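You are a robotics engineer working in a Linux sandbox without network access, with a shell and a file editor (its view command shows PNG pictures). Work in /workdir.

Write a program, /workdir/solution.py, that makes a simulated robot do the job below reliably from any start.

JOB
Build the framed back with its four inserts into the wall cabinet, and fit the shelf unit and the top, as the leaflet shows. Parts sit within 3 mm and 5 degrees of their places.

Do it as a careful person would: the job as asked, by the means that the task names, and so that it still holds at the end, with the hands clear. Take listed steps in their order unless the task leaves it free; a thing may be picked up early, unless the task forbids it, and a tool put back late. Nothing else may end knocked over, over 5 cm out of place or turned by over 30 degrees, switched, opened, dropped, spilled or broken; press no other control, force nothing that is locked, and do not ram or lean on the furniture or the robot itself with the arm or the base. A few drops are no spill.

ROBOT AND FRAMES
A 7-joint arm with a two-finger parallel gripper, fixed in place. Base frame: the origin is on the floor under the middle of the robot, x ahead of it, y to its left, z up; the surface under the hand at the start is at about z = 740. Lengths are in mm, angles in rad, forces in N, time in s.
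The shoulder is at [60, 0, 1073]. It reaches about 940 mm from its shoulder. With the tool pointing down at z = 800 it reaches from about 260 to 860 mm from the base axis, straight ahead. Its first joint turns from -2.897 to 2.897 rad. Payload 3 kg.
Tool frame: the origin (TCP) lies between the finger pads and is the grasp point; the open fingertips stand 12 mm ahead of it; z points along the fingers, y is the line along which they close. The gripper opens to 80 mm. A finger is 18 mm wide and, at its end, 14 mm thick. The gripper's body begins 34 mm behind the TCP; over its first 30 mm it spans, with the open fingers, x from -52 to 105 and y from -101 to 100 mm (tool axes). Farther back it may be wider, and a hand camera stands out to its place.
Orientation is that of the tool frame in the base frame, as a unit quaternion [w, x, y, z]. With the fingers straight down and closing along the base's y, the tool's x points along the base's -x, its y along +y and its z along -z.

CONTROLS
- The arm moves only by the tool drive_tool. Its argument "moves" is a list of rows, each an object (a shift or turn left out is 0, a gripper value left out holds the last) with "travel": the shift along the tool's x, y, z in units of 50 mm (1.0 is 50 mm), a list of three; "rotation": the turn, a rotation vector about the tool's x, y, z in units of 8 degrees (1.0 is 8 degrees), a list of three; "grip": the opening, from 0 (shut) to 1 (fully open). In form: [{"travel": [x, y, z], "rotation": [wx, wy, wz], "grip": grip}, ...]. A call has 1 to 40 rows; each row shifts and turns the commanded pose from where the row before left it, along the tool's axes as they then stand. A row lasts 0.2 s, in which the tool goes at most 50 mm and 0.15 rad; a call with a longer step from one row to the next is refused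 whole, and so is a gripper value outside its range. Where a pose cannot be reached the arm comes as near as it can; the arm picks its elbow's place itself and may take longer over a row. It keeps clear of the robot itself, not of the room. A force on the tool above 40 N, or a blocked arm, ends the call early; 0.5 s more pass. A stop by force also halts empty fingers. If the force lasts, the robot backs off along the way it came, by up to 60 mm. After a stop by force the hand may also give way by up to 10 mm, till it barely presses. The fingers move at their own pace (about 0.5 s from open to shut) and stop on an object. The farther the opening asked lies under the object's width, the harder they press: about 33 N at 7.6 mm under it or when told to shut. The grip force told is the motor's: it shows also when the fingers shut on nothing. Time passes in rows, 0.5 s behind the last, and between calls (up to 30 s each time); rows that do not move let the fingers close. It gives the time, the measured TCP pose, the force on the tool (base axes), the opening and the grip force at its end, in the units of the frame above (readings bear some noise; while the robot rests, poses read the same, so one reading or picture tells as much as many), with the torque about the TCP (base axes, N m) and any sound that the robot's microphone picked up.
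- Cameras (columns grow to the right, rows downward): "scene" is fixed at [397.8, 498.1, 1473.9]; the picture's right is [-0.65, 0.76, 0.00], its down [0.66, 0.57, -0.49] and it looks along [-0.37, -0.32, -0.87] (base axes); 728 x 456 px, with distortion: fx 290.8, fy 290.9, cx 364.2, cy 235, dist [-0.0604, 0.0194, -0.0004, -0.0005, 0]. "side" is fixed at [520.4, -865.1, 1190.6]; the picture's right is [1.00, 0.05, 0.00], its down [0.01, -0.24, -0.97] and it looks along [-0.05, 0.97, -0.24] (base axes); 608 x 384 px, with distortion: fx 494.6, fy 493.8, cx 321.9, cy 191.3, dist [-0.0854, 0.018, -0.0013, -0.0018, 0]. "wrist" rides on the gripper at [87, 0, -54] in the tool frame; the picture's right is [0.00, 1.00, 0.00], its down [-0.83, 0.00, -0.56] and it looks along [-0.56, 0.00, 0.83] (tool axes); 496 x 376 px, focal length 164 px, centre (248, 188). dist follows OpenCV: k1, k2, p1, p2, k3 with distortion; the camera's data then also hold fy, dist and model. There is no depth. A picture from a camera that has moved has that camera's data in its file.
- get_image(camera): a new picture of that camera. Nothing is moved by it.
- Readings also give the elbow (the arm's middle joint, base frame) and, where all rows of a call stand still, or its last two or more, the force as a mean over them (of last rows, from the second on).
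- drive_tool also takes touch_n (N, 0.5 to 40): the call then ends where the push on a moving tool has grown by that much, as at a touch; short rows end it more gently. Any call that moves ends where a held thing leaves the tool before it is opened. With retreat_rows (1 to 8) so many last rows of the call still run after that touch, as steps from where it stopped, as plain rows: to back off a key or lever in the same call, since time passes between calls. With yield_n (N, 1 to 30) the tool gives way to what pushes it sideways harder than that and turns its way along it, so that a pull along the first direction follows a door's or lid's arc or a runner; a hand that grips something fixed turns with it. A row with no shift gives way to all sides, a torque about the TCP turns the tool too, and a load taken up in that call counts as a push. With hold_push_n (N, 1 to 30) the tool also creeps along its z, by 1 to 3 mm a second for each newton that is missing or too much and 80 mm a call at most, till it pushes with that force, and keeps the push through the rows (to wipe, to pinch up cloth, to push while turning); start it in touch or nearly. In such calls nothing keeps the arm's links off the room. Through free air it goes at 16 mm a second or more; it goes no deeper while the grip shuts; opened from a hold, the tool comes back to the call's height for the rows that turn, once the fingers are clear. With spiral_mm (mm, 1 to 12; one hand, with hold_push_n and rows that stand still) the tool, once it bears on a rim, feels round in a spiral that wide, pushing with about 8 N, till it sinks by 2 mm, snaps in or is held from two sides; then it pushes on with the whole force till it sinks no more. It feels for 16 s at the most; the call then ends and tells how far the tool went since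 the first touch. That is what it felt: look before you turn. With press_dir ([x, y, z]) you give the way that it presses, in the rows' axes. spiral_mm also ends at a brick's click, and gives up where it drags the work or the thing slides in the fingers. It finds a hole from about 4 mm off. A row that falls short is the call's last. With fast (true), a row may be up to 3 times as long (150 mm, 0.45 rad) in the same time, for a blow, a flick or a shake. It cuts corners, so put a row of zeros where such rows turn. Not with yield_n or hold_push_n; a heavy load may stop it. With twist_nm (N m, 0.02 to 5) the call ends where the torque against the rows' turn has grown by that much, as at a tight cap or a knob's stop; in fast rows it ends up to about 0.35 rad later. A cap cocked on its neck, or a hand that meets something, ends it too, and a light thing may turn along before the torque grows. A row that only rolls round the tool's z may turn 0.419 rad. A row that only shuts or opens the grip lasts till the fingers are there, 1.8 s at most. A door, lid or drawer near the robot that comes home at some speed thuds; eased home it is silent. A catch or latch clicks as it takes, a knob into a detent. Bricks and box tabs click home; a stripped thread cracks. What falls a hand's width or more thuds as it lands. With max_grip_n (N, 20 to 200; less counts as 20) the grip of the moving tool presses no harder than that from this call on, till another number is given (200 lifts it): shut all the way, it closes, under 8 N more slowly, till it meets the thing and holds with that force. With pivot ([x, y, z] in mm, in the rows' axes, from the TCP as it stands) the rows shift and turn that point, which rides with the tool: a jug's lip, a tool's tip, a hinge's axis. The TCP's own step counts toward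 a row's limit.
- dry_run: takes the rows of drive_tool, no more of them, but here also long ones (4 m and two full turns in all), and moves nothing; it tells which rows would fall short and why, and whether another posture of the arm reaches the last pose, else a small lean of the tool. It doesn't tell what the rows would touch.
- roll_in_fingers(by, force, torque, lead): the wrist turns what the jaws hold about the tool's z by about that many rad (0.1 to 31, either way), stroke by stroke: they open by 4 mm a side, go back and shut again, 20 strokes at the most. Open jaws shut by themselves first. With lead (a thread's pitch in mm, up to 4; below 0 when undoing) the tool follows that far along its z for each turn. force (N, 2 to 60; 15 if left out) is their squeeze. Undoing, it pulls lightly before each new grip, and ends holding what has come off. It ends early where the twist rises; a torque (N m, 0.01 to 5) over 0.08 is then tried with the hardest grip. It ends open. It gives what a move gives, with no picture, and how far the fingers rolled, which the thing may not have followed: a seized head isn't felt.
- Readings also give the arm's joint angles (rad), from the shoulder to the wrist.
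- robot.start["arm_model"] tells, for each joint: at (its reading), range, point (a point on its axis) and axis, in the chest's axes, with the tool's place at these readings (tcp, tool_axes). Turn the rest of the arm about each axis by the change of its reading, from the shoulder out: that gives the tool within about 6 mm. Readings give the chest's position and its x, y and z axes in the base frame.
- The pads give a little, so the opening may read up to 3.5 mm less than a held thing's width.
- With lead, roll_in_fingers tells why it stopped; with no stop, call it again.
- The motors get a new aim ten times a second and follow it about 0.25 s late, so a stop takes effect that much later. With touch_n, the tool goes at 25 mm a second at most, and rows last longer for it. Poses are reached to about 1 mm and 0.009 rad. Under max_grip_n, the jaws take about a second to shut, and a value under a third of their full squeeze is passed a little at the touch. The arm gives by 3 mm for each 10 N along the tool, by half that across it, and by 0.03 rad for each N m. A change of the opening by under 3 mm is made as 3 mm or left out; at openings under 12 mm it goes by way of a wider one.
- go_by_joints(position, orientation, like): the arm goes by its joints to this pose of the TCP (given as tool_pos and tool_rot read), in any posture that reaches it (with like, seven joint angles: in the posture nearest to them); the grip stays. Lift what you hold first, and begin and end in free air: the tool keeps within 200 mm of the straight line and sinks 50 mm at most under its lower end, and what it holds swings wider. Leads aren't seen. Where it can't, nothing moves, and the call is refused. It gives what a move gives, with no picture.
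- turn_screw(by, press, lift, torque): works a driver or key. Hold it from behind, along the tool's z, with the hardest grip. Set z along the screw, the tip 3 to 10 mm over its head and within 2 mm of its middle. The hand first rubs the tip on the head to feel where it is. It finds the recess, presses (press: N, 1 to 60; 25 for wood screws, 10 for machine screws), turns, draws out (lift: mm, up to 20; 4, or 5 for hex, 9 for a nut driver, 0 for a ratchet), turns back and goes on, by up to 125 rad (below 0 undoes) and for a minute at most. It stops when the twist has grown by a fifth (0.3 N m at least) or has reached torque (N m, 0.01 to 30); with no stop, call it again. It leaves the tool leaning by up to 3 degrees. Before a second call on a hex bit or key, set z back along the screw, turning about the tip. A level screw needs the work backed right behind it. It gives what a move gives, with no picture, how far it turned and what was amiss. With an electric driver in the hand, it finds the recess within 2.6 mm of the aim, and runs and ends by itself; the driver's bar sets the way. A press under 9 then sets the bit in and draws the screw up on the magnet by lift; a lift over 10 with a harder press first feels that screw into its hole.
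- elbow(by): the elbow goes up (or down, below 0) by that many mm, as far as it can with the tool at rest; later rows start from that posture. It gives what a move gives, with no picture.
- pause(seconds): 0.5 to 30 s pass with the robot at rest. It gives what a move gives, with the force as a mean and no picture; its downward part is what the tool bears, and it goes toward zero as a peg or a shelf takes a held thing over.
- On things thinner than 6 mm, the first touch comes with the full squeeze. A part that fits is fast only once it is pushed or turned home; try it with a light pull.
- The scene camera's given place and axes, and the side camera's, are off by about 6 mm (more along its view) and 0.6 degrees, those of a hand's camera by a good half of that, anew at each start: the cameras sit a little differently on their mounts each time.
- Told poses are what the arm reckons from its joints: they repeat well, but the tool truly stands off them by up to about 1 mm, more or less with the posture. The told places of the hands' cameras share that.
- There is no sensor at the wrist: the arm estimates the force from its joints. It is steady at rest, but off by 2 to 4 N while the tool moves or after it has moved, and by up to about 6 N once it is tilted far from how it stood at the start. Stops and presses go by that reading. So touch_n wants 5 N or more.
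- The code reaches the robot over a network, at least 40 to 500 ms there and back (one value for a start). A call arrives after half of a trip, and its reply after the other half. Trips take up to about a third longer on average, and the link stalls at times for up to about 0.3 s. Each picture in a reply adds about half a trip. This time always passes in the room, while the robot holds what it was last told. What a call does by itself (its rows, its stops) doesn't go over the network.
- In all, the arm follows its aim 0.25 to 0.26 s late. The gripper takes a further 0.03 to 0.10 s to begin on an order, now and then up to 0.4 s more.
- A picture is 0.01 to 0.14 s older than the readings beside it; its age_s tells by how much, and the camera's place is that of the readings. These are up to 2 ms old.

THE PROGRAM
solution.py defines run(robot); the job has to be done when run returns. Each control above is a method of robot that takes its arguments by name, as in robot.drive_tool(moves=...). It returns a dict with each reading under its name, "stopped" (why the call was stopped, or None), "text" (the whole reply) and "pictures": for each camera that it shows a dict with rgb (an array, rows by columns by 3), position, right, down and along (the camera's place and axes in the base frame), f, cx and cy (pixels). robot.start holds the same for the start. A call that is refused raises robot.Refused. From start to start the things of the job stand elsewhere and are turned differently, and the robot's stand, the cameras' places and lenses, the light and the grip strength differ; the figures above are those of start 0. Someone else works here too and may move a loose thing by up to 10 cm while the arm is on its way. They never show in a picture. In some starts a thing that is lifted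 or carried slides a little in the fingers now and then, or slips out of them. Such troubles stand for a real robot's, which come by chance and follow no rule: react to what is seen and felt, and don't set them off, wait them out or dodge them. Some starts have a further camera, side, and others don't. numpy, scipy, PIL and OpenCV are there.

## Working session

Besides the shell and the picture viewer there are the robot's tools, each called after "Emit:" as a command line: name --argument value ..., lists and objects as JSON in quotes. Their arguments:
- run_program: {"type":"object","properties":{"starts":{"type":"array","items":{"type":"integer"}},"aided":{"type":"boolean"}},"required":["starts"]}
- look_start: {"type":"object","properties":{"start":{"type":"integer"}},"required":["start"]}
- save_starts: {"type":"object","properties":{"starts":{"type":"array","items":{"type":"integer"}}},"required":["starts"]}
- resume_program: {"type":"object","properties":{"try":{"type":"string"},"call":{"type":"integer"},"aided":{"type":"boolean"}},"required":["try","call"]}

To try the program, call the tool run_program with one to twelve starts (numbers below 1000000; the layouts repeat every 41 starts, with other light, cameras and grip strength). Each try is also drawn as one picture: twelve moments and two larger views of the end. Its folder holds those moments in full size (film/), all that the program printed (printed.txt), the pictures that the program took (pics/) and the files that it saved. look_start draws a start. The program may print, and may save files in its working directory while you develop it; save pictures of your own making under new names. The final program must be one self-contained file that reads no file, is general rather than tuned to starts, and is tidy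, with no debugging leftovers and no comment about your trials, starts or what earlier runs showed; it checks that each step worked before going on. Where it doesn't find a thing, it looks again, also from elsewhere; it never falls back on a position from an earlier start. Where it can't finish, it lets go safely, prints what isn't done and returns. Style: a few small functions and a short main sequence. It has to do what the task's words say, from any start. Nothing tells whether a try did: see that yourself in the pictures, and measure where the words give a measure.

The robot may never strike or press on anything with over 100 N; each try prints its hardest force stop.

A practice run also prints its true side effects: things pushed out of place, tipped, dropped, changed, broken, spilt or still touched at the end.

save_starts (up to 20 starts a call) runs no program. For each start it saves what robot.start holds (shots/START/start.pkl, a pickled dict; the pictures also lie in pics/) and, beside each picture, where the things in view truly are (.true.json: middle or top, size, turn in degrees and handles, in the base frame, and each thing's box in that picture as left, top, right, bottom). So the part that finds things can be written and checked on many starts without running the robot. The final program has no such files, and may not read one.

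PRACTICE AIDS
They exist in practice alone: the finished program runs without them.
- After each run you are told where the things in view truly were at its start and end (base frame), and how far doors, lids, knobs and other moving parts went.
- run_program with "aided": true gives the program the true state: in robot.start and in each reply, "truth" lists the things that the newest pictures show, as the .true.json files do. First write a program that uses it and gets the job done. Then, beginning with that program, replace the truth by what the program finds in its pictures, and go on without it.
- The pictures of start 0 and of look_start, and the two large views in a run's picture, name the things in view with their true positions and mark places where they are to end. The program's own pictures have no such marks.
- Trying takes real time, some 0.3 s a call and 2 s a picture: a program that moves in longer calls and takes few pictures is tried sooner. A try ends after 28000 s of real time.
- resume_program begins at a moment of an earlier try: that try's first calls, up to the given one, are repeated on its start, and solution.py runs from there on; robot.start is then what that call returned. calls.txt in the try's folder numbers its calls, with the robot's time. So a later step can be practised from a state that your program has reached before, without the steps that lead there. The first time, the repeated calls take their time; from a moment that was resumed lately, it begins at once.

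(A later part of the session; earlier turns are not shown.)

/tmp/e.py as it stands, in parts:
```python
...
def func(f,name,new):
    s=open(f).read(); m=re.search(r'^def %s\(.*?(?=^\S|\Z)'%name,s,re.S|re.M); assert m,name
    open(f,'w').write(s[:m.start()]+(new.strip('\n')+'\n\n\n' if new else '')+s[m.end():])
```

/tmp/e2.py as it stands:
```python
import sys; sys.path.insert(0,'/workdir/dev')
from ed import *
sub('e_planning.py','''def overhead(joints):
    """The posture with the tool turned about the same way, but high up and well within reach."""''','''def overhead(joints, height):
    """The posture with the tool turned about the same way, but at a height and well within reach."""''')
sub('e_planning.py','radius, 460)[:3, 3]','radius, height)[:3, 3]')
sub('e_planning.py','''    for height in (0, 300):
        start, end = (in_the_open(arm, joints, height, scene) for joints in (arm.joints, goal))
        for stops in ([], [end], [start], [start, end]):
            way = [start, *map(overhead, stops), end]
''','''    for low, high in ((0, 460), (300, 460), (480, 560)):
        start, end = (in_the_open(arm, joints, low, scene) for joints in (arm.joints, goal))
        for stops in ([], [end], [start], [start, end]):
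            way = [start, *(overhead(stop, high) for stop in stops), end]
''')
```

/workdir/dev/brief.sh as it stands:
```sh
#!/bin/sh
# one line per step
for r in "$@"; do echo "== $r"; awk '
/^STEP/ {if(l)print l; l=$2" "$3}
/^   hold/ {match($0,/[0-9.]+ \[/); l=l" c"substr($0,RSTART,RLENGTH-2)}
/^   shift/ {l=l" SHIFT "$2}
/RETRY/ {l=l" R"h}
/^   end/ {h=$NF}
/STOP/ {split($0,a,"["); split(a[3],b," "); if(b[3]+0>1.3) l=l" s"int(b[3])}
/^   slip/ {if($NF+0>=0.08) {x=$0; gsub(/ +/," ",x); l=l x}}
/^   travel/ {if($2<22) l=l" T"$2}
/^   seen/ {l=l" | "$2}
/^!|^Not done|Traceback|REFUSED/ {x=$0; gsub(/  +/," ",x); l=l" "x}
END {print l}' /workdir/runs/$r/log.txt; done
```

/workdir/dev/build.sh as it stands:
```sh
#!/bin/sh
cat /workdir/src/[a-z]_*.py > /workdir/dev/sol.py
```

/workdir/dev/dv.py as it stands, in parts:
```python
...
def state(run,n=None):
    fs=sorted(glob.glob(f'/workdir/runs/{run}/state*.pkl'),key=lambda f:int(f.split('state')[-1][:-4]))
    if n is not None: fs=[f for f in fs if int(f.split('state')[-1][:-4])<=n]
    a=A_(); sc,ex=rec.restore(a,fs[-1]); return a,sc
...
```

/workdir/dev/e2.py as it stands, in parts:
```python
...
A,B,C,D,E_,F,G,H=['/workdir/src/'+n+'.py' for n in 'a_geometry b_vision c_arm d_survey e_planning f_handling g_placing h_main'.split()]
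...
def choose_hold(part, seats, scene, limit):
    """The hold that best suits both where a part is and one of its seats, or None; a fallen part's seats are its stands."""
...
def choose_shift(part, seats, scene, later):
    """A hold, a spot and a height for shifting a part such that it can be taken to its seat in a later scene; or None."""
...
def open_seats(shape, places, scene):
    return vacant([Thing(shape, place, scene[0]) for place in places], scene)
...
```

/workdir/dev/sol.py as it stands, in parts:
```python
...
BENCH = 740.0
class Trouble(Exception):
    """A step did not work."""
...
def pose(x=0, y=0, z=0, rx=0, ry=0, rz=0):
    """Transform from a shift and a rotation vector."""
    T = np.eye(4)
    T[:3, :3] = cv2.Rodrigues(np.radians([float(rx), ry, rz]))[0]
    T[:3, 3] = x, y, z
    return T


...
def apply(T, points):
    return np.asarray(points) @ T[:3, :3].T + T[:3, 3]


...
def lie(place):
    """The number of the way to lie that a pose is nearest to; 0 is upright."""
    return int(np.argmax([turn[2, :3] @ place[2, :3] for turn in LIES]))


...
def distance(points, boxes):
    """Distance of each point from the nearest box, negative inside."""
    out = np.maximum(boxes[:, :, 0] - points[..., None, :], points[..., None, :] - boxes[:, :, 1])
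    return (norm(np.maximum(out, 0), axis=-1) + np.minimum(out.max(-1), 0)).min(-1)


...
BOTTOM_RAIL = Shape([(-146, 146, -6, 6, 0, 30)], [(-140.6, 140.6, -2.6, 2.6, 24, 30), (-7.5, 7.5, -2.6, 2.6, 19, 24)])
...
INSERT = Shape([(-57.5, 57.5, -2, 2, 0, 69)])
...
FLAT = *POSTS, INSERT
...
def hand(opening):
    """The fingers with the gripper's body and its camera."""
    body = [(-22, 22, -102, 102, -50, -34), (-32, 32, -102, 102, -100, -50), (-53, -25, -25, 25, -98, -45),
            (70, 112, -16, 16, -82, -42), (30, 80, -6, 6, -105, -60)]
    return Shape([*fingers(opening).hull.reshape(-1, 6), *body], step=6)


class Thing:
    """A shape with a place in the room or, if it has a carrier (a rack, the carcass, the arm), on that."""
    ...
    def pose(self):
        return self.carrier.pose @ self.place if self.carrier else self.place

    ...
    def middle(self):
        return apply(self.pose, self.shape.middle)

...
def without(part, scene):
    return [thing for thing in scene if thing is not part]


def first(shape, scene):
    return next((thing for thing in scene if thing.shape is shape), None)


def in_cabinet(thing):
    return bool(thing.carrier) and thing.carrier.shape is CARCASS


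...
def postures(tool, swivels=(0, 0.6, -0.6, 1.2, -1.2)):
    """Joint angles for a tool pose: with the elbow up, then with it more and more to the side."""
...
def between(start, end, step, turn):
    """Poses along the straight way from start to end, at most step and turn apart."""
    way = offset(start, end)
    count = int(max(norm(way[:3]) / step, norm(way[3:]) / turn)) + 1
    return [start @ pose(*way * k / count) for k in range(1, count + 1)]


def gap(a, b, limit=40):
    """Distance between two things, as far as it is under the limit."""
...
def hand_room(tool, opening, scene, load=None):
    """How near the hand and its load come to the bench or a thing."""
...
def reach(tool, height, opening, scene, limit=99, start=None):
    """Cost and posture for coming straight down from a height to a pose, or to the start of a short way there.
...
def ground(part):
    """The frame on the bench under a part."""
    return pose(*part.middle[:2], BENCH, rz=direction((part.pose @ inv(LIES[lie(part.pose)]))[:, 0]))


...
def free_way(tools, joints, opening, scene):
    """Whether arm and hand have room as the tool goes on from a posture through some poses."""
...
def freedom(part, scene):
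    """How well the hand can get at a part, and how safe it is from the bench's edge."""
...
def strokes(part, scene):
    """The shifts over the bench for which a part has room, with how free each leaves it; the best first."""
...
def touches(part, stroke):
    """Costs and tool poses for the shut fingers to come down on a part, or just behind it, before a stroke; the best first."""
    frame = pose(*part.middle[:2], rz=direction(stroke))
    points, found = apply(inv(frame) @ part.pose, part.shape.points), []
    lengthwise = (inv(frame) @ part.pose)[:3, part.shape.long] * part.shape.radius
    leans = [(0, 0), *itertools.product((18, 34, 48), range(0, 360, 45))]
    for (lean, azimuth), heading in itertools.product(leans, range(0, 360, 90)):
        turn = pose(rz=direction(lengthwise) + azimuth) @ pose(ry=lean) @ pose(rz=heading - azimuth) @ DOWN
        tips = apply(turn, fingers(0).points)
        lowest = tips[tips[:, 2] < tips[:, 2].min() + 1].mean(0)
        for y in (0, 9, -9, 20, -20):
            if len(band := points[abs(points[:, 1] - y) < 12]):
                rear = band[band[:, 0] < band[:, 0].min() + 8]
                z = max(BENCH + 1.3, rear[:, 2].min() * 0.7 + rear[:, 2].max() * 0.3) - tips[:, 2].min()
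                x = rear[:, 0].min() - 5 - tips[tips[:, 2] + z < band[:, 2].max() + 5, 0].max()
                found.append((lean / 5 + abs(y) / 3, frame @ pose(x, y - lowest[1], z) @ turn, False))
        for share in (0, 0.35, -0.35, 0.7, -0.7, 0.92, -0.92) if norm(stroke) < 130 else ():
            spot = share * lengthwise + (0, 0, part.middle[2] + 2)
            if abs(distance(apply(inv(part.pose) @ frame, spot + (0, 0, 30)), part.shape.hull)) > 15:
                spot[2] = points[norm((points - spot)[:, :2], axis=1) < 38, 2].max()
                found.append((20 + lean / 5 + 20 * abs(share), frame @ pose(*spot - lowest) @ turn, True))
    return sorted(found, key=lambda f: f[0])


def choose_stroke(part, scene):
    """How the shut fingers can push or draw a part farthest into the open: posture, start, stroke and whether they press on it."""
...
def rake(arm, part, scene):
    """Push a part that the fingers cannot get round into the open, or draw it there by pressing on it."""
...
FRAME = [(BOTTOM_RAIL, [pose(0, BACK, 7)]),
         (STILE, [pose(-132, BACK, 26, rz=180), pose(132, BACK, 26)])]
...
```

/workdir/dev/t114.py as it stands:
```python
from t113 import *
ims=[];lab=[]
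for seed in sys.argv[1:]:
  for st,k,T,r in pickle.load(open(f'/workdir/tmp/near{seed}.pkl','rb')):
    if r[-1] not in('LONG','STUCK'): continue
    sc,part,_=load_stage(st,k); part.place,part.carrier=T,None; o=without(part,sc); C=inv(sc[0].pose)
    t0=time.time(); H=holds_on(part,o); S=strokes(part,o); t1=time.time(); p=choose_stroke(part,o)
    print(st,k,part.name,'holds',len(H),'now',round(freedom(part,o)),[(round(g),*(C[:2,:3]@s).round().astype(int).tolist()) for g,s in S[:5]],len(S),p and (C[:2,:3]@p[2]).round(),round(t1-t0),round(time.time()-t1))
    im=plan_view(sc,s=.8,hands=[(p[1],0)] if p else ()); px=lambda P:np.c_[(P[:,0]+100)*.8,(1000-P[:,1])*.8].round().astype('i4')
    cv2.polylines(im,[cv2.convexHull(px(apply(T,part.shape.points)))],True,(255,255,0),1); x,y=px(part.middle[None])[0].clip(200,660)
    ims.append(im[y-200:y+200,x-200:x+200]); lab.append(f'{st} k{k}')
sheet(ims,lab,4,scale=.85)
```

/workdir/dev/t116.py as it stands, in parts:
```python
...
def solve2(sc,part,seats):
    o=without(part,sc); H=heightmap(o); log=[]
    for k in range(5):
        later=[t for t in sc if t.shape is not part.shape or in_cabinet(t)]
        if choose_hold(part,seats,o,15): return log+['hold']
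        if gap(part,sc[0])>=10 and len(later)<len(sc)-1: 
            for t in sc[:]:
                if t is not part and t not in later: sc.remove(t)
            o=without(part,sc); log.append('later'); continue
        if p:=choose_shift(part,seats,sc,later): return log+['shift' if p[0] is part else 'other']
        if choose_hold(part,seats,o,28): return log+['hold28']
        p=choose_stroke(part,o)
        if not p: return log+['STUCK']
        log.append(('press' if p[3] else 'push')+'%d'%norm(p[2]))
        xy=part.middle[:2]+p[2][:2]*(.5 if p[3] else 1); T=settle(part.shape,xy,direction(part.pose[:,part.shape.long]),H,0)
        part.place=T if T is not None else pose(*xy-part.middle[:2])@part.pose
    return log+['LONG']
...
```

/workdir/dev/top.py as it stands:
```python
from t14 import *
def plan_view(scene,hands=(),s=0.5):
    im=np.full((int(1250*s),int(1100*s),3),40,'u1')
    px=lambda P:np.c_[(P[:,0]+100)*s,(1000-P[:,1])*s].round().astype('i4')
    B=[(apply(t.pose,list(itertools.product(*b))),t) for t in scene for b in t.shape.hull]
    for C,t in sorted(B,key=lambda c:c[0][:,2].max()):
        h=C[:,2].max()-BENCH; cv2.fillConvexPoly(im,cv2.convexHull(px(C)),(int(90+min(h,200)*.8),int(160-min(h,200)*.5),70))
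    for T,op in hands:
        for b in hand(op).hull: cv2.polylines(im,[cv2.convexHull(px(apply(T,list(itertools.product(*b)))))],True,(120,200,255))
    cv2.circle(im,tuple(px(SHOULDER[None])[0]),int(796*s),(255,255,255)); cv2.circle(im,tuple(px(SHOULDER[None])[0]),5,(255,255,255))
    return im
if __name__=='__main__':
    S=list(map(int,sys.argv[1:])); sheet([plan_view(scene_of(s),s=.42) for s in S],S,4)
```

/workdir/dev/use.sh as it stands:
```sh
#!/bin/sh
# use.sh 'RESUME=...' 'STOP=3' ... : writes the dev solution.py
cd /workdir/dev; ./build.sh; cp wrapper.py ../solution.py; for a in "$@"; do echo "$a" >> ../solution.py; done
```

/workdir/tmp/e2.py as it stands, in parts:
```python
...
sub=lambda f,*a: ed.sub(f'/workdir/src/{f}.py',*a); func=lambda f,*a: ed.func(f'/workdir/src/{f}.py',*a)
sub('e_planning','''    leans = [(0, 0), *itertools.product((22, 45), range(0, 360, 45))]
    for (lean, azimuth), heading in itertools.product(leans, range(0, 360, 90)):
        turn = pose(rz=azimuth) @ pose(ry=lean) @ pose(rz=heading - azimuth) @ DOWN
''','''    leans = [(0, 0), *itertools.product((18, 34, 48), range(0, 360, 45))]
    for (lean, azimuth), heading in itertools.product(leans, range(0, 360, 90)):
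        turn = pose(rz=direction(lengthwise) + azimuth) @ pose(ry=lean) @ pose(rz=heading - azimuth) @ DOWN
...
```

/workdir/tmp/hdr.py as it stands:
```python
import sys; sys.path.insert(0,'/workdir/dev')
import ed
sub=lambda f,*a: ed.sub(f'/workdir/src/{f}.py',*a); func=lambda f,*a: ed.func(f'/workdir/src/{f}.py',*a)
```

```bash
cd /workdir && (cat tmp/hdr.py; cat <<'E'
sub('e_planning','''        for share in (0, 0.35, -0.35, 0.7, -0.7, 0.92, -0.92) if norm(stroke) < 130 else ():
            spot = share * lengthwise + (0, 0, part.middle[2] + 2)
            if abs(distance(apply(inv(part.pose) @ frame, spot + (0, 0, 30)), part.shape.hull)) > 15:
                spot[2] = points[norm((points - spot)[:, :2], axis=1) < 38, 2].max()
                found.append((20 + lean / 5 + 20 * abs(share), frame @ pose(*spot - lowest) @ turn, True))
''','''        for share in (0, 0.35, -0.35, 0.7, -0.7, 0.92, -0.92) if pressable else ():
            x, y, _ = share * lengthwise
            top = points[norm(points[:, :2] - (x, y), axis=1) < 38, 2].max()
            found.append((20 + lean / 5 + 20 * abs(share), frame @ pose(*(x, y, top) - lowest) @ turn, True))
''')
sub('e_planning','''    leans = [(0, 0), *itertools.product((18, 34, 48), range(0, 360, 45))]
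''','''    pressable = norm(stroke) < 130 and (part.shape not in FLAT or lie(part.pose) > 3)
    leans = [(0, 0), *itertools.product((18, 34, 48), range(0, 360, 45))]
''')
E
) > tmp/e2.py; python3 tmp/e2.py; dev/build.sh; cd dev; cat > t119.py <<'E'
from top import *
a,sc=state('039_start357',145); part=[t for t in sc if t.shape is INSERT and not in_cabinet(t)][0]; o=without(part,sc); C=inv(sc[0].pose)
for d in ((-154,-94),(-173,-51),(63,-102),(120,-60),(-120,0)):
    s=sc[0].pose[:3,:3]@(*d,0); R=[]
    for cost,start,pr in touches(part,s):
        R.append((hand_room(start,0,o+[part]),cost,start))
    R.sort(key=lambda r:-r[0])
    print(d)
    for room,cost,start in R[:4]:
        T=C@start; h=Thing(hand(0),start)
        print('  ',round(room,1),round(cost,1),T[:3,3].round(),T[:3,2].round(2),T[:3,0].round(2),[(t.name,round(gap(h,t),1)) for t in sc if gap(h,t)<3],round(apply(start,hand(0).points)[:,2].min()-BENCH,1),len(list(postures(start))),reach(start,60,0,sc,99)[0])
E
timeout 500 python3 t119.py
```

```text
(-154, -94)
   -2.6 16.3 [ 58. -28.  88.] [ 0.02 -0.74 -0.67] [-1.   -0.02 -0.  ] [('insert', np.float64(-1.9)), ('middle rail', np.float64(-1.7)), ('shelf unit', np.float64(-2.6))] 35.2 5 inf
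   -3.0 12.6 [ 80. -28.  88.] [ 0.02 -0.74 -0.67] [-1.   -0.02 -0.  ] [('insert', np.float64(-1.5)), ('middle rail', np.float64(-1.4)), ('shelf unit', np.float64(-3.0))] 35.2 5 inf
   -4.9 3.6 [104. -28.  83.] [ 0.01 -0.31 -0.95] [ 0.02 -0.95  0.31] [('carcass', np.float64(-4.9)), ('stile', np.float64(-1.7)), ('middle rail', np.float64(-0.3)), ('shelf unit', np.float64(-3.8)), ('muntin', np.float64(-3.4))] 69.1 5 inf
   -5.0 6.8 [103. -24.  83.] [ 0.01 -0.56 -0.83] [ 0.02 -0.83  0.56] [('carcass', np.float64(-5.0)), ('stile', np.float64(-1.7)), ('shelf unit', np.float64(-4.8))] 69.1 5 inf
(-173, -51)
   -4.1 16.3 [ 72. -31.  88.] [ 0.02 -0.74 -0.67] [-1.   -0.02 -0.  ] [('insert', np.float64(-1.5)), ('middle rail', np.float64(-3.4)), ('shelf unit', np.float64(-4.1))] 35.2 5 inf
   -5.0 10.3 [ 73. -40.  84.] [ 0.01 -0.31 -0.95] [1.   0.02 0.  ] [('carcass', np.float64(-5.0)), ('stile', np.float64(-0.6)), ('insert', np.float64(-6.5)), ('middle rail', np.float64(-3.2)), ('shelf unit', np.float64(-6.4))] 69.1 5 inf
   -5.2 16.3 [130. -58.  38.] [-0.54  0.51 -0.67] [0.14 0.84 0.52] [('carcass', np.float64(-4.7)), ('insert rack', np.float64(-5.2)), ('bottom rail', np.float64(-4.1)), ('stile', np.float64(-4.5)), ('insert', np.float64(-2.0))] -3.0 3 inf
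   -5.2 6.7 [ 73. -30.  80.] [ 0. -0. -1.] [1.   0.02 0.  ] [('carcass', np.float64(-5.2)), ('stile', np.float64(-3.1)), ('insert', np.float64(-1.3)), ('middle rail', np.float64(-7.5)), ('shelf unit', np.float64(-4.3)), ('insert', np.float64(0.2))] 69.1 5 inf
(63, -102)
   -2.5 6.6 [ 31. -24.  83.] [ 0.01 -0.31 -0.95] [ 0.02 -0.95  0.31] [('stile', np.float64(2.8)), ('middle rail', np.float64(2.8)), ('shelf unit', np.float64(-2.5)), ('muntin', np.float64(-0.3)), ('insert', np.float64(2.3))] 69.5 5 inf
   -2.8 16.3 [ 49. -29.  88.] [ 0.02 -0.74 -0.67] [-1.   -0.02 -0.  ] [('insert', np.float64(-2.0)), ('middle rail', np.float64(-2.5)), ('shelf unit', np.float64(-2.8))] 35.6 5 inf
   -4.4 12.6 [ 36. -29.  88.] [ 0.02 -0.74 -0.67] [-1.   -0.02 -0.  ] [('insert', np.float64(-1.9)), ('middle rail', np.float64(-2.4)), ('shelf unit', np.float64(-2.9)), ('muntin', np.float64(-4.4))] 35.6 5 inf
   -4.7 9.8 [ 33. -24.  84.] [ 0.01 -0.56 -0.83] [-0.02  0.83 -0.56] [('shelf unit', np.float64(-4.7)), ('muntin', np.float64(-2.0))] 56.6 4 inf
(120, -60)
   -5.0 16.3 [-36. -45.  51.] [ 0.54 -0.51 -0.67] [0.83 0.19 0.53] [('carcass', np.float64(-1.8)), ('bottom rail', np.float64(-2.9)), ('stile', np.float64(-5.0)), ('insert', np.float64(-12.8)), ('middle rail', np.float64(-24.9)), ('shelf unit', np.float64(1.5)), ('insert', np.float64(-23.1))] 10.5 5 inf
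   -5.1 13.5 [ 27. -26.  85.] [ 0.39  0.4  -0.83] [ 0.11 -0.91 -0.39] [('muntin', np.float64(-5.1)), ('insert', np.float64(-12.0)), ('insert', np.float64(-2.4)), ('middle rail', np.float64(-25.0)), ('shelf unit', np.float64(-6.5)), ('muntin', np.float64(-24.8)), ('insert', np.float64(-23.8))] 65.8 5 inf
   -5.1 13.5 [ 27. -26.  85.] [ 0.39  0.4  -0.83] [-0.11  0.91  0.39] [('muntin', np.float64(-5.1)), ('insert', np.float64(-12.0)), ('insert', np.float64(-2.4)), ('middle rail', np.float64(-25.0)), ('shelf unit', np.float64(-6.5)), ('muntin', np.float64(-24.8)), ('insert', np.float64(-23.8))] 65.8 5 inf
   -5.1 6.8 [ -9. -32.  83.] [-0.56 -0.01 -0.83] [ 0.83  0.02 -0.56] [('stile', np.float64(-5.1)), ('muntin', np.float64(-7.2)), ('insert', np.float64(-4.4)), ('insert', np.float64(-4.0)), ('middle rail', np.float64(-11.5)), ('shelf unit', np.float64(-12.0)), ('muntin', np.float64(-14.5)), ('insert', np.float64(-1.4)), ('insert', np.float64(-13.1))] 56.2 5 inf
(-120, 0)
   -1.4 13.5 [139. -80.  23.] [ 0.39  0.4  -0.83] [ 0.11 -0.91 -0.39] [('stile', np.float64(-1.4)), ('insert', np.float64(0.7)), ('insert', np.float64(1.0))] 4.2 5 inf
   -2.9 9.8 [134. -67.  31.] [-0.01  0.56 -0.83] [ 0.02 -0.83 -0.56] [('carcass', np.float64(-2.9)), ('bottom rail', np.float64(0.7)), ('stile', np.float64(-2.4)), ('insert', np.float64(0.5)), ('middle rail', np.float64(-1.8))] 4.1 5 inf
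   -3.2 10.3 [128. -74.  21.] [-0.01  0.31 -0.95] [-0.02  0.95  0.31] [('carcass', np.float64(-3.2)), ('stile', np.float64(-1.3)), ('insert', np.float64(-1.5)), ('middle rail', np.float64(-2.0)), ('shelf unit', np.float64(0.6))] 7.4 5 inf
   -4.1 16.3 [131. -82.  22.] [-0.02  0.74 -0.67] [-0.02  0.67  0.74] [('carcass', np.float64(-1.9)), ('stile', np.float64(-4.1)), ('middle rail', np.float64(-3.0))] 7.4 3 inf
```

```bash
cd /workdir && (cat tmp/hdr.py; cat <<'E'
func('e_planning','choose_stroke','''def choose_stroke(part, scene, tried):
    """A new way for the shut fingers to push or draw a part into the open: posture, start, stroke and whether they press on it."""
    best, plan = freedom(part, scene) - 60, None
    for gain, stroke in strokes(part, scene)[:30]:
        for cost, start, pressing in touches(part, stroke):
            if gain - cost <= best:
                break
            if any(norm((start - old)[:3, 3]) < 10 and norm(stroke - way) < 40 for _, old, way, _ in tried):
                continue
            joints = reach(start, 60, 0, scene if pressing else scene + [part], 16)[1]
            if joints is not None and free_way(between(start, pose(*stroke) @ start, 15, 6), joints, 0, scene):
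                best, plan = gain - cost, (joints, start, stroke, pressing)
    return plan
''')
sub('f_handling','def rake(arm, part, scene):','def rake(arm, part, scene, tried):')
sub('f_handling','''choose_stroke(part, without(part, scene))):
        raise Trouble(f"the hand cannot get at the {part.name}")
''','''choose_stroke(part, without(part, scene), tried)):
        raise Trouble(f"the hand cannot get at the {part.name}")
    tried.append(plan)
''')
sub('f_handling','''    for _ in range(9):
        part, hold = choose_part''','''    tried = []
    for _ in range(9):
        part, hold = choose_part''')
sub('f_handling','rake(arm, part, scene)\n            continue','rake(arm, part, scene, tried)\n            continue')
E
) > tmp/e2.py; python3 tmp/e2.py; dev/build.sh; cd dev; sed -i 's/choose_stroke(part,o)/choose_stroke(part,o,[])/' t113.py t114.py t116.py; cat > t120.py <<'E'
from top import *
def show(name,sc,part):
    o=without(part,sc); t0=time.time(); p=choose_stroke(part,o,[]); C=inv(ground(part))
    print(name,part.name,p and ((C@p[1])[:3,3].round(),(C@p[1])[:3,2].round(2),(C[:3,:3]@p[2]).round(),p[3]),round(time.time()-t0),flush=True)
    return p
a,sc=state('037_start359',541); show('359',sc,[t for t in sc if t.shape is INSERT and not in_cabinet(t)][0])
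a,sc=state('037_start365',28); part=first(BOTTOM_RAIL,sc)
for k in range(4):
    seats=open_seats(*FRAME[0],sc)
    if choose_hold(part,seats,without(part,sc),15): print('hold'); break
    if choose_shift(part,seats,sc,sc): print('shift'); break
    if choose_hold(part,seats,without(part,sc),28): print('hold28'); break
    p=show('365',sc,part)
    if not p: break
    part.pose=pose(*p[2]*(.45 if p[3] else 1))@part.pose
E
timeout 560 python3 t120.py; ls ../runs/037_start365
```

```text
359 insert (array([-77.,   8.,  20.]), array([-0.22, -0.22, -0.95]), array([120.,  -0.,   0.]), False) 3
365 bottom rail (array([-135.,    0.,   42.]), array([-0.,  0., -1.]), array([-120.,    0.,    0.]), True) 53
365 bottom rail (array([-103.,    0.,   42.]), array([ 0.,  0., -1.]), array([-25.,  25.,   0.]), True) 51
365 bottom rail (array([-41.,   0.,  46.]), array([ 0.31,  0.  , -0.95]), array([-35.,   9.,   0.]), True) 52
shift
calls.pkl
calls.txt
film
film.png
log.txt
pics
printed.txt
solution.py
state1204.pkl
state28.pkl
```

```bash
cd /workdir && dev/use.sh && rm -rf bak/src_run041 && cp -r src bak/src_run041 && cp dev/sol.py bak/sol_run041.py && tail -2 solution.py && df -h /workdir | tail -1
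```

```text
    finally: sol.install,sol.survey,sol.fetch,sol.choose_part,sol.build=install,survey,fetch,choose,build
def run(robot): rec.wrap(main,robot)
/dev/vda        252G   13G   69G  16% /
```

Emit:
run_program --starts '[406,373,399,400,404,398,382,393,388,396,402,378]'

```text
start 406: the program ran to its end; ended at 452 s after 176 calls; force stops 0; side effects: none; picture: runs/041_start406/film.png
truly, at the start (base frame, mm): wall cabinet carcass middle [378.0, 381.0, 847.0], turned -103.0 degrees; long rail middle [452.0, 778.0, 755.0], turned -164.0 degrees; long rail middle [462.0, 633.0, 755.0], turned -2.0 degrees; tenoned rail middle [424.0, 581.0, 754.0], turned 3.0 degrees; long stile middle [420.0, 702.0, 828.0], turned 90.0 degrees; short muntin middle [312.0, 702.0, 785.0], turned -90.0 degrees; long stile middle [474.0, 702.0, 828.0], turned -90.0 degrees; short muntin middle [366.0, 702.0, 785.0], turned -90.0 degrees; cherry insert middle [460.0, 78.0, 777.0], turned -90.0 degrees; cherry insert middle [410.0, 78.0, 777.0], turned -90.0 degrees; cherry insert middle [360.0, 78.0, 777.0], turned -90.0 degrees; cherry insert middle [310.0, 78.0, 777.0], turned -90.0 degrees; shelf unit middle [564.0, 63.0, 788.0], turned -86.0 degrees; cabinet top board middle [597.0, 338.0, 759.0], turned -91.0 degrees
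truly, at the end (base frame, mm): wall cabinet carcass middle [378.0, 380.0, 847.0], turned -103.0 degrees; long rail middle [334.0, 391.0, 762.0], turned 77.0 degrees; long rail middle [462.0, 633.0, 755.0], turned -2.0 degrees; tenoned rail middle [424.0, 581.0, 754.0], turned 3.0 degrees; long stile middle [471.0, 814.0, 746.0], turned -69.0 degrees; short muntin middle [312.0, 702.0, 785.0], turned -90.0 degrees; long stile middle [486.0, 702.0, 828.0], turned -90.0 degrees; short muntin middle [366.0, 702.0, 785.0], turned -90.0 degrees; cherry insert middle [460.0, 78.0, 777.0], turned -90.0 degrees; cherry insert middle [410.0, 78.0, 777.0], turned -90.0 degrees; cherry insert middle [360.0, 78.0, 777.0], turned -90.0 degrees; cherry insert middle [310.0, 78.0, 777.0], turned -90.0 degrees; shelf unit middle [564.0, 63.0, 788.0], turned -86.0 degrees; cabinet top board middle [597.0, 338.0, 759.0], turned -91.0 degrees
ped stile at [419.45 702.25 919.4 ] home [418.99 702.05 829.59]
! found again stile [  82.58   25.81    0.34  -12.51  113.1  -110.64] [-0.15 -0.99  0.01]
! measured stile [ 143.42 -128.1     0.53   32.19 -117.14 -120.68] [-0.16  0.99 -0.  ]
! found again stile [ 0.23 -1.37 -0.25 -9.59 -0.14  0.23] [ 0.   -0.17  0.99]
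! measured stile [-0.03 -1.09  0.69 -9.41  0.07  0.15] [-0.   -0.16  0.99]
Not done, as the hand cannot get at the stile. Still to fit: stile, stile, muntin, insert, insert, middle rail, shelf unit, muntin, insert, insert, top rail, top.
! end
real 693 s, waiting 267 s, 176 calls

start 373: the program ran to its end; ended at 1006 s after 692 calls; force stops 0; side effects: none; picture: runs/041_start373/film.png
truly, at the start (base frame, mm): 
truly, at the end (base frame, mm): wall cabinet carcass middle [385.0, 487.0, 847.0], turned -45.0 degrees; long rail middle [352.0, 455.0, 762.0], turned -45.0 degrees; long rail middle [352.0, 455.0, 936.0], turned 135.0 degrees; tenoned rail middle [352.0, 455.0, 849.0], turned -45.0 degrees; long stile middle [259.0, 548.0, 849.0], turned 137.0 degrees; short muntin middle [352.0, 455.0, 892.0], turned -45.0 degrees; long stile middle [445.0, 361.0, 849.0], turned -46.0 degrees; short muntin middle [352.0, 455.0, 806.0], turned -45.0 degrees; cherry insert middle [306.0, 502.0, 805.0], turned 135.0 degrees; cherry insert middle [399.0, 408.0, 805.0], turned 135.0 degrees; cherry insert middle [306.0, 501.0, 891.0], turned 135.0 degrees; cherry insert middle [398.0, 409.0, 891.0], turned 135.0 degrees; shelf unit middle [436.0, 444.0, 798.0], turned -45.0 degrees; cabinet top board middle [384.0, 487.0, 964.0], turned -45.0 degrees
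! end
real 1461 s, waiting 1095 s, 692 calls

start 399: the program ran to its end; ended at 1194 s after 706 calls; force stops 0; side effects: none; picture: runs/041_start399/film.png
truly, at the start (base frame, mm): wall cabinet carcass middle [517.0, 371.0, 847.0], turned 138.0 degrees; long rail middle [401.0, 522.0, 755.0], turned 44.0 degrees; long rail middle [321.0, 576.0, 755.0], turned 48.0 degrees; tenoned rail middle [374.0, 565.0, 754.0], turned 43.0 degrees; long stile middle [260.0, 617.0, 828.0], turned 135.0 degrees; short muntin middle [184.0, 540.0, 785.0], turned -45.0 degrees; long stile middle [298.0, 655.0, 828.0], turned -45.0 degrees; short muntin middle [222.0, 578.0, 785.0], turned -45.0 degrees; cherry insert middle [730.0, 204.0, 777.0], turned -45.0 degrees; cherry insert middle [694.0, 168.0, 777.0], turned -45.0 degrees; cherry insert middle [659.0, 133.0, 777.0], turned -45.0 degrees; cherry insert middle [624.0, 98.0, 777.0], turned -45.0 degrees; shelf unit middle [816.0, 250.0, 788.0], turned -139.0 degrees; cabinet top board middle [653.0, 471.0, 759.0], turned -41.0 degrees
truly, at the end (base frame, mm): wall cabinet carcass middle [517.0, 371.0, 847.0], turned 139.0 degrees; long rail middle [547.0, 406.0, 762.0], turned 139.0 degrees; long rail middle [547.0, 405.0, 936.0], turned -41.0 degrees; tenoned rail middle [547.0, 405.0, 849.0], turned -41.0 degrees; long stile middle [647.0, 318.0, 849.0], turned -41.0 degrees; short muntin middle [548.0, 405.0, 892.0], turned 139.0 degrees; long stile middle [448.0, 493.0, 849.0], turned 138.0 degrees; short muntin middle [547.0, 405.0, 806.0], turned 139.0 degrees; cherry insert middle [596.0, 362.0, 805.0], turned 139.0 degrees; cherry insert middle [498.0, 448.0, 805.0],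 turned -41.0 degrees; cherry insert middle [596.0, 362.0, 891.0], turned 139.0 degrees; cherry insert middle [499.0, 448.0, 891.0], turned -41.0 degrees; shelf unit middle [462.0, 411.0, 798.0], turned 139.0 degrees; cabinet top board middle [517.0, 370.0, 964.0], turned 139.0 degrees
! end
real 1596 s, waiting 1276 s, 706 calls

start 400: the program ran to its end; ended at 1048 s after 623 calls; force stops 0; side effects: none; picture: runs/041_start400/film.png
truly, at the start (base frame, mm): wall cabinet carcass middle [384.0, 394.0, 847.0], turned -41.0 degrees; long rail middle [294.0, 584.0, 755.0], turned 41.0 degrees; long rail middle [206.0, 638.0, 755.0], turned 49.0 degrees; tenoned rail middle [234.0, 593.0, 754.0], turned 49.0 degrees; long stile middle [154.0, 652.0, 828.0], turned 135.0 degrees; short muntin middle [78.0, 576.0, 785.0], turned -45.0 degrees; long stile middle [192.0, 690.0, 828.0], turned -45.0 degrees; short muntin middle [116.0, 614.0, 785.0], turned -45.0 degrees; cherry insert middle [624.0, 239.0, 777.0], turned -45.0 degrees; cherry insert middle [588.0, 204.0, 777.0], turned -45.0 degrees; cherry insert middle [553.0, 168.0, 777.0], turned -45.0 degrees; cherry insert middle [518.0, 133.0, 777.0], turned -45.0 degrees; shelf unit middle [695.0, 303.0, 788.0], turned 98.0 degrees; cabinet top board middle [528.0, 513.0, 759.0], turned -45.0 degrees
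truly, at the end (base frame, mm): wall cabinet carcass middle [386.0, 393.0, 847.0], turned -41.0 degrees; long rail middle [356.0, 358.0, 762.0], turned -40.0 degrees; long rail middle [356.0, 358.0, 936.0], turned 139.0 degrees; tenoned rail middle [356.0, 358.0, 849.0], turned -40.0 degrees; long stile middle [256.0, 444.0, 849.0], turned 140.0 degrees; short muntin middle [356.0, 358.0, 892.0], turned -40.0 degrees; long stile middle [456.0, 272.0, 849.0], turned -42.0 degrees; short muntin middle [356.0, 358.0, 806.0], turned -40.0 degrees; cherry insert middle [306.0, 400.0, 891.0], turned -41.0 degrees; cherry insert middle [406.0, 316.0, 891.0], turned 139.0 degrees; cherry insert middle [306.0, 400.0, 805.0], turned -41.0 degrees; cherry insert middle [405.0, 316.0, 805.0], turned 140.0 degrees; shelf unit middle [441.0, 354.0, 798.0], turned -41.0 degrees; cabinet top board middle [386.0, 393.0, 964.0], turned -41.0 degrees
! end
real 1542 s, waiting 1180 s, 623 calls

start 404: the program ran to its end; ended at 1105 s after 663 calls; force stops 0; side effects: none; picture: runs/041_start404/film.png
truly, at the start (base frame, mm): wall cabinet carcass middle [541.0, 327.0, 847.0], turned -39.0 degrees; long rail middle [445.0, 531.0, 755.0], turned 43.0 degrees; long rail middle [370.0, 585.0, 755.0], turned 51.0 degrees; tenoned rail middle [445.0, 597.0, 754.0], turned 45.0 degrees; long stile middle [331.0, 617.0, 828.0], turned 135.0 degrees; short muntin middle [255.0, 540.0, 785.0], turned -45.0 degrees; long stile middle [369.0, 655.0, 828.0], turned -45.0 degrees; short muntin middle [293.0, 578.0, 785.0], turned -45.0 degrees; cherry insert middle [800.0, 204.0, 777.0], turned -45.0 degrees; cherry insert middle [765.0, 168.0, 777.0],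 turned -45.0 degrees; cherry insert middle [730.0, 133.0, 777.0], turned -45.0 degrees; cherry insert middle [694.0, 98.0, 777.0], turned -45.0 degrees; shelf unit middle [913.0, 233.0, 788.0], turned -80.0 degrees; cabinet top board middle [779.0, 529.0, 759.0], turned 174.0 degrees
truly, at the end (base frame, mm): wall cabinet carcass middle [541.0, 326.0, 847.0], turned -39.0 degrees; long rail middle [512.0, 290.0, 762.0], turned 141.0 degrees; long rail middle [512.0, 290.0, 936.0], turned -39.0 degrees; tenoned rail middle [512.0, 290.0, 849.0], turned 141.0 degrees; long stile middle [409.0, 373.0, 849.0], turned 143.0 degrees; short muntin middle [512.0, 290.0, 892.0], turned -38.0 degrees; long stile middle [615.0, 208.0, 849.0], turned -41.0 degrees; short muntin middle [512.0, 290.0, 806.0], turned -38.0 degrees; cherry insert middle [461.0, 332.0, 805.0], turned 141.0 degrees; cherry insert middle [564.0, 249.0, 805.0], turned 141.0 degrees; cherry insert middle [461.0, 332.0, 891.0], turned -39.0 degrees; cherry insert middle [563.0, 250.0, 891.0], turned 141.0 degrees; shelf unit middle [597.0, 289.0, 798.0], turned -39.0 degrees; cabinet top board middle [541.0, 326.0, 964.0], turned -39.0 degrees
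! end
real 1579 s, waiting 1220 s, 663 calls

start 398: the program did not end by itself; ended at 259 s after 141 calls; force stops 0; side effects: wc stile0 is still touched; picture: runs/041_start398/film.png
truly, at the start (base frame, mm): 
truly, at the end (base frame, mm):

start 382: the program ran to its end; ended at 1067 s after 660 calls; force stops 0; side effects: none; picture: runs/041_start382/film.png
truly, at the start (base frame, mm): 
truly, at the end (base frame, mm): wall cabinet carcass middle [586.0, 376.0, 847.0], turned -46.0 degrees; long rail middle [553.0, 344.0, 762.0], turned 134.0 degrees; long rail middle [552.0, 344.0, 936.0], turned 134.0 degrees; tenoned rail middle [553.0, 344.0, 849.0], turned -46.0 degrees; long stile middle [645.0, 249.0, 849.0], turned -47.0 degrees; short muntin middle [553.0, 344.0, 892.0], turned -46.0 degrees; long stile middle [461.0, 439.0, 849.0], turned 136.0 degrees; short muntin middle [553.0, 344.0, 806.0], turned -46.0 degrees; cherry insert middle [508.0, 391.0, 805.0], turned -46.0 degrees; cherry insert middle [598.0, 297.0, 805.0], turned 134.0 degrees; cherry insert middle [508.0, 391.0, 891.0], turned -46.0 degrees; cherry insert middle [598.0, 297.0, 891.0], turned 134.0 degrees; shelf unit middle [637.0, 331.0, 798.0], turned -46.0 degrees; cabinet top board middle [585.0, 376.0, 964.0], turned -46.0 degrees
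! end
real 1568 s, waiting 1251 s, 660 calls

start 393: the program ran to its end; ended at 982 s after 637 calls; force stops 0; side effects: none; picture: runs/041_start393/film.png
truly, at the start (base frame, mm): 
truly, at the end (base frame, mm): wall cabinet carcass middle [303.0, 427.0, 847.0], turned 130.0 degrees; long rail middle [338.0, 457.0, 762.0], turned -50.0 degrees; long rail middle [338.0, 458.0, 936.0], turned 131.0 degrees; tenoned rail middle [338.0, 458.0, 849.0], turned 130.0 degrees; long stile middle [252.0, 558.0, 849.0], turned 130.0 degrees; short muntin middle [338.0, 458.0, 892.0], turned -49.0 degrees; long stile middle [424.0, 357.0, 849.0], turned -49.0 degrees; short muntin middle [338.0, 457.0, 806.0], turned 131.0 degrees; cherry insert middle [295.0, 507.0, 805.0], turned 130.0 degrees; cherry insert middle [380.0, 408.0, 805.0], turned 130.0 degrees; cherry insert middle [380.0, 408.0, 891.0], turned 131.0 degrees; cherry insert middle [295.0, 507.0, 891.0], turned -50.0 degrees; shelf unit middle [254.0, 475.0, 798.0], turned 131.0 degrees; cabinet top board middle [302.0, 428.0, 964.0], turned 131.0 degrees
! end
real 1405 s, waiting 1043 s, 637 calls

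start 388: the program ran to its end; ended at 1031 s after 634 calls; force stops 0; side effects: none; picture: runs/041_start388/film.png
truly, at the start (base frame, mm): wall cabinet carcass middle [462.0, 295.0, 847.0], turned -45.0 degrees; long rail middle [417.0, 516.0, 755.0], turned 45.0 degrees; long rail middle [308.0, 576.0, 755.0], turned 41.0 degrees; tenoned rail middle [327.0, 506.0, 754.0], turned 48.0 degrees; long stile middle [225.0, 581.0, 828.0], turned 135.0 degrees; short muntin middle [148.0, 505.0, 785.0], turned -45.0 degrees; long stile middle [263.0, 619.0, 828.0], turned -45.0 degrees; short muntin middle [187.0, 543.0, 785.0], turned -45.0 degrees; cherry insert middle [694.0, 168.0, 777.0], turned -45.0 degrees; cherry insert middle [659.0, 133.0, 777.0], turned -45.0 degrees; cherry insert middle [624.0, 98.0, 777.0], turned -45.0 degrees; cherry insert middle [588.0, 62.0, 777.0], turned -45.0 degrees; shelf unit middle [809.0, 223.0, 788.0], turned -43.0 degrees; cabinet top board middle [629.0, 463.0, 759.0], turned -2.0 degrees
truly, at the end (base frame, mm): wall cabinet carcass middle [464.0, 293.0, 847.0], turned -44.0 degrees; long rail middle [432.0, 260.0, 762.0], turned -44.0 degrees; long rail middle [432.0, 260.0, 936.0], turned 136.0 degrees; tenoned rail middle [432.0, 261.0, 849.0], turned -44.0 degrees; long stile middle [337.0, 353.0, 849.0], turned 138.0 degrees; short muntin middle [432.0, 261.0, 892.0], turned -44.0 degrees; long stile middle [527.0, 168.0, 849.0], turned -47.0 degrees; short muntin middle [432.0, 261.0, 806.0], turned -44.0 degrees; cherry insert middle [385.0, 306.0, 805.0], turned -44.0 degrees; cherry insert middle [479.0, 215.0, 805.0], turned 136.0 degrees; cherry insert middle [385.0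, 306.0, 891.0], turned -44.0 degrees; cherry insert middle [479.0, 215.0, 891.0], turned 136.0 degrees; shelf unit middle [516.0, 251.0, 798.0], turned -44.0 degrees; cabinet top board middle [463.0, 294.0, 964.0], turned -44.0 degrees; split insert middle [849.0, 322.0, 742.0], turned -45.0 degrees
! dropped top at [628.88 462.81 847.75] home [629.95 462.3  757.44]
! found again top [  0.08 -27.4    0.55   0.15   0.17   0.03] [-0.  0.  1.]
! end
real 1430 s, waiting 1095 s, 634 calls

start 396: the program ran to its end; ended at 1368 s after 828 calls; force stops 0; side effects: none; picture: runs/041_start396/film.png
truly, at the start (base frame, mm): 
truly, at the end (base frame, mm): 
.13   69.18 -179.78   -0.06   -0.09] [-0.99 -0.13 -0.  ]
! measured insert [ -0.2    0.27  69.02 179.85   0.1    0.12] [-0.99 -0.13 -0.  ]
! found again insert [  -0.08    0.93   68.58 -179.96   -1.5     0.64] [-0.99  0.12  0.01]
! measured insert [   0.2    -0.06   69.14 -179.97   -0.09   -0.13] [-0.99  0.13  0.  ]
! found again insert [-0.89  0.24  0.03  0.28  0.02  0.11] [-0.99  0.13  0.  ]
! measured insert [-0.27  0.17 -0.08  0.06 -0.04 -0.08] [-0.99  0.13  0.  ]
Not done, as the insert cannot be picked up. Still to fit: insert, top rail, top.
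! end
real 1533 s, waiting 1138 s, 828 calls

start 402: the program ran to its end; ended at 959 s after 635 calls; force stops 0; side effects: none; picture: runs/041_start402/film.png
truly, at the start (base frame, mm): 
truly, at the end (base frame, mm): wall cabinet carcass middle [407.0, 351.0, 847.0], turned 109.0 degrees; long rail middle [450.0, 366.0, 762.0], turned 109.0 degrees; long rail middle [450.0, 366.0, 936.0], turned 109.0 degrees; tenoned rail middle [450.0, 367.0, 849.0], turned -71.0 degrees; long stile middle [494.0, 242.0, 849.0], turned -70.0 degrees; short muntin middle [450.0, 366.0, 892.0], turned -71.0 degrees; long stile middle [407.0, 491.0, 849.0], turned 109.0 degrees; short muntin middle [450.0, 367.0, 806.0], turned 109.0 degrees; cherry insert middle [429.0, 428.0, 805.0], turned -71.0 degrees; cherry insert middle [472.0, 305.0, 805.0], turned 109.0 degrees; cherry insert middle [429.0, 428.0, 891.0], turned -71.0 degrees; cherry insert middle [472.0, 305.0, 891.0], turned 109.0 degrees; shelf unit middle [379.0, 413.0, 798.0], turned 109.0 degrees; cabinet top board middle [407.0, 351.0, 964.0], turned 109.0 degrees
! end
real 1345 s, waiting 1084 s, 635 calls

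start 378: the program ran to its end; ended at 994 s after 646 calls; force stops 0; side effects: none; picture: runs/041_start378/film.png
truly, at the start (base frame, mm): 
truly, at the end (base frame, mm): wall cabinet carcass middle [387.0, 362.0, 847.0], turned -37.0 degrees; long rail middle [359.0, 325.0, 762.0], turned 143.0 degrees; long rail middle [359.0, 325.0, 936.0], turned -37.0 degrees; tenoned rail middle [359.0, 326.0, 849.0], turned 143.0 degrees; long stile middle [465.0, 246.0, 849.0], turned -39.0 degrees; short muntin middle [359.0, 326.0, 892.0], turned -37.0 degrees; long stile middle [253.0, 405.0, 849.0], turned 144.0 degrees; short muntin middle [359.0, 325.0, 806.0], turned -37.0 degrees; cherry insert middle [307.0, 364.0, 805.0], turned -37.0 degrees; cherry insert middle [412.0, 286.0, 805.0], turned 143.0 degrees; cherry insert middle [307.0, 365.0, 891.0], turned 143.0 degrees; cherry insert middle [411.0, 287.0, 891.0], turned 143.0 degrees; shelf unit middle [443.0, 326.0, 798.0], turned -37.0 degrees; cabinet top board middle [388.0, 362.0, 964.0], turned -37.0 degrees; split insert middle [742.0, 358.0, 742.0], turned -45.0 degrees
! dropped middle rail at [179.38 533.64 790.34] home [178.53 534.94 753.25]
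! end
real 1404 s, waiting 1102 s, 646 calls
```

```bash
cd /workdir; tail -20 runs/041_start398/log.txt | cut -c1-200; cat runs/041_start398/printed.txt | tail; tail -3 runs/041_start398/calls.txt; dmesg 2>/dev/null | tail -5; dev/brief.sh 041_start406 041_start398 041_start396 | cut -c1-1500
```

```text
   hold stile 3.1 [  12.    0. -143.    0.  -12.    0.] [0. 0. 0. 0. 0. 0.]
  #125 drive t=236.6 p=[465.9, 260.2, 1010.5] F=[0.8, -1.4, 0.7] T=[0.28, 0.14, 0.0] w=16.9 
   travel 40 2 [0, 0]
  #126 go_by t=238.9 p=[197.7, 608.4, 978.5] F=[1.2, -1.6, 0.8] T=[0.21, 0.05, -0.13] w=16.9 
  #128 picture
   watch [('top rail', 0.98)]
   far fit 0.90 [-0.33 -0.14 -0.19  0.07  0.01  0.01]
  #129 drive t=243.7 p=[198.7, 608.4, 928.2] F=[0.8, -1.0, 3.2] T=[-0.02, 0.06, -0.14] w=16.9 
  #131 picture
   near fit 0.90 [-0.07 -0.09 -0.03  0.03  0.01 -0.07]
  #132 drive t=248.3 p=[198.4, 607.7, 888.4] F=[-1.0, -2.1, 1.0] T=[0.1, -0.1, -0.12] w=16.9 
  #133 drive t=249.7 p=[198.4, 607.6, 888.5] F=[-1.0, -2.3, 1.1] T=[0.11, -0.09, -0.14] w=12.0 
   gripped 12.0 [-0.09  0.77  0.05  0.09  0.07 -0.11]
  #134 drive t=251.7 p=[199.3, 607.7, 917.9] F=[-0.5, -1.3, -0.8] T=[0.14, 0.1, -0.09] w=12.0 
  #135 drive t=252.8 p=[199.4, 607.2, 978.7] F=[0.5, -1.9, 0.9] T=[0.16, 0.08, -0.22] w=12.0 
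   travel 28 2 [0, 0]
  #136 go_by t=254.6 p=[385.1, 446.8, 1142.9] F=[-0.3, -2.2, -0.1] T=[0.16, -0.04, -0.07] w=12.0 
  #138 picture
  #139 drive t=257.4 p=[385.1, 446.8, 1123.7] F=[-2.3, -3.0, 0.4] T=[0.26, -0.3, -0.16] w=12.0 
  #141 picture
139 257.4 s drive_tool
140 258.6 s pause
141 258.9 s get_image
== 041_start406
0 bottom ! rake bottom rail [322.08 741.07 782.63] [-0. 0. -1.] [-115.5 -32.54 -0. ] True SHIFT bottom c7.3 | 0.75
1 stile c3.1 ! dropped stile at [419.45 702.25 919.4 ] home [418.99 702.05 829.59] ! found again stile [ 82.58 25.81 0.34 -12.51 113.1 -110.64] [-0.15 -0.99 0.01] ! measured stile [ 143.42 -128.1 0.53 32.19 -117.14 -120.68] [-0.16 0.99 -0. ] c18.2 ! found again stile [ 0.23 -1.37 -0.25 -9.59 -0.14 0.23] [ 0. -0.17 0.99] ! measured stile [-0.03 -1.09 0.69 -9.41 0.07 0.15] [-0. -0.16 0.99] Not done, as the hand cannot get at the stile. Still to fit: stile, stile, muntin, insert, insert, middle rail, shelf unit, muntin, insert, insert, top rail, top. ! end
== 041_start398
0 bottom c13.2 | 0.91
1 stile c4.1 | 0.85
2 stile c3.1
== 041_start396
0 bottom c10.6 | 0.83
1 stile c9.6 | 0.57
2 stile c3.1 | 0.82 SHIFT top
3 muntin c2.5 | 0.86
4 insert c3.3 s3 | 0.41
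5 insert c3.1 ! dropped insert at [658.54 274.13 867.37] home [658.66 274.66 777.07] ! found again insert [-18.48 16.19 13.39 88.38 20.14 19.98] [ 0. 1. -0.] ! measured insert [-18.36 16.71 14.42 88.39 19.97 19.86] [0. 1. 0.] c0.5 | 0.64
6 middle c6.3 | 0.93
7 shelf c0.6 | 0.91
8 muntin c0.0 | 0.77
9 insert c0.0 | 0.72
10 insert c7.7 ! stood up insert 2 c5.7 ! found again insert [ 0.4 6.79 68.12 -179.49 12.1 0.85] [-0.99 0.13 0.01] ! measured insert [ 0.04 6.89 68.47 179.43 -12.02 -0.57] [-0.99 0.13 0. ] c5.7 ! found again insert [-0.4 -0.51 0.33 0.28 -0.43 -0.66] [-0.99 0.12 0.01] ! measured insert [-0.33 0.02 -0.2 0.39 0.06 -0.17] [-0.99 0.13 0. ] c5.7 ! found again insert [-0.14 -1.09 0.69 0.19 -0.84 -1.19] [-0.99 0.11 0.02] ! measured insert [-0.2 0.04 -0.3 -0.02 0.06 -0.06] [-0.99 0.13 0. ] c5.7 ! found again insert [ 0.09 0.08 0.17 0.27 -0.26 -0.1 ] [-0.99 0.13 0.01] ! measured insert [ 0.35 -0.05 -0.49 -0.07 -0.08 -0.1 ] [-0.99 0.13 0. ] c5.7 ! found again insert [-0.25 -0.67 0.14 0.17 -0.17 -0.8 ] [-0.99 0.12 0.01] ! measured insert [-0.14 0.34 -0.38 0.43 0.01 0.03] [-0.99 0.13 0. ] c5.7 ! found again insert [-0.5 0.09 0.16 0.26 0.02 -0.03] [-0.99 0.13 0. ] ! measured insert [-0.25 0.21 0.03 0.11 -0.03 -0.03] [-0.99 0.13 0. ] c5.7 ! found again insert [ -0.34 -0.13 69.18 -179.78 -0.06 -0.09] [-0.99 -0.13 -0. ] ! measured insert [ -0.2 0.27 69.02 179.85 0.1 0.12] [-0.99 -0.13 -0. ] c5.7 ! found again insert [ -0.08 0.93 68.58 -179.96 -1.5 0.64] [-0.99 0.12 0.01] ! measured insert [ 0.2 -0.06 69.14 -179.97 -0.09 -0.13] [-0.99 0.13 0. ] c5.7 ! found again insert [-0.89 0.24 0.03 0.28 0.02 0.11] [-0.99 0.13 0. ] ! measured insert [-0.27 0.17 -0.08 0.06 -0.04 -0.08] [-0.99 0.13 0. ] Not done, as the insert cannot be picked up. Still to fit: insert, top rail, top. ! end
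```

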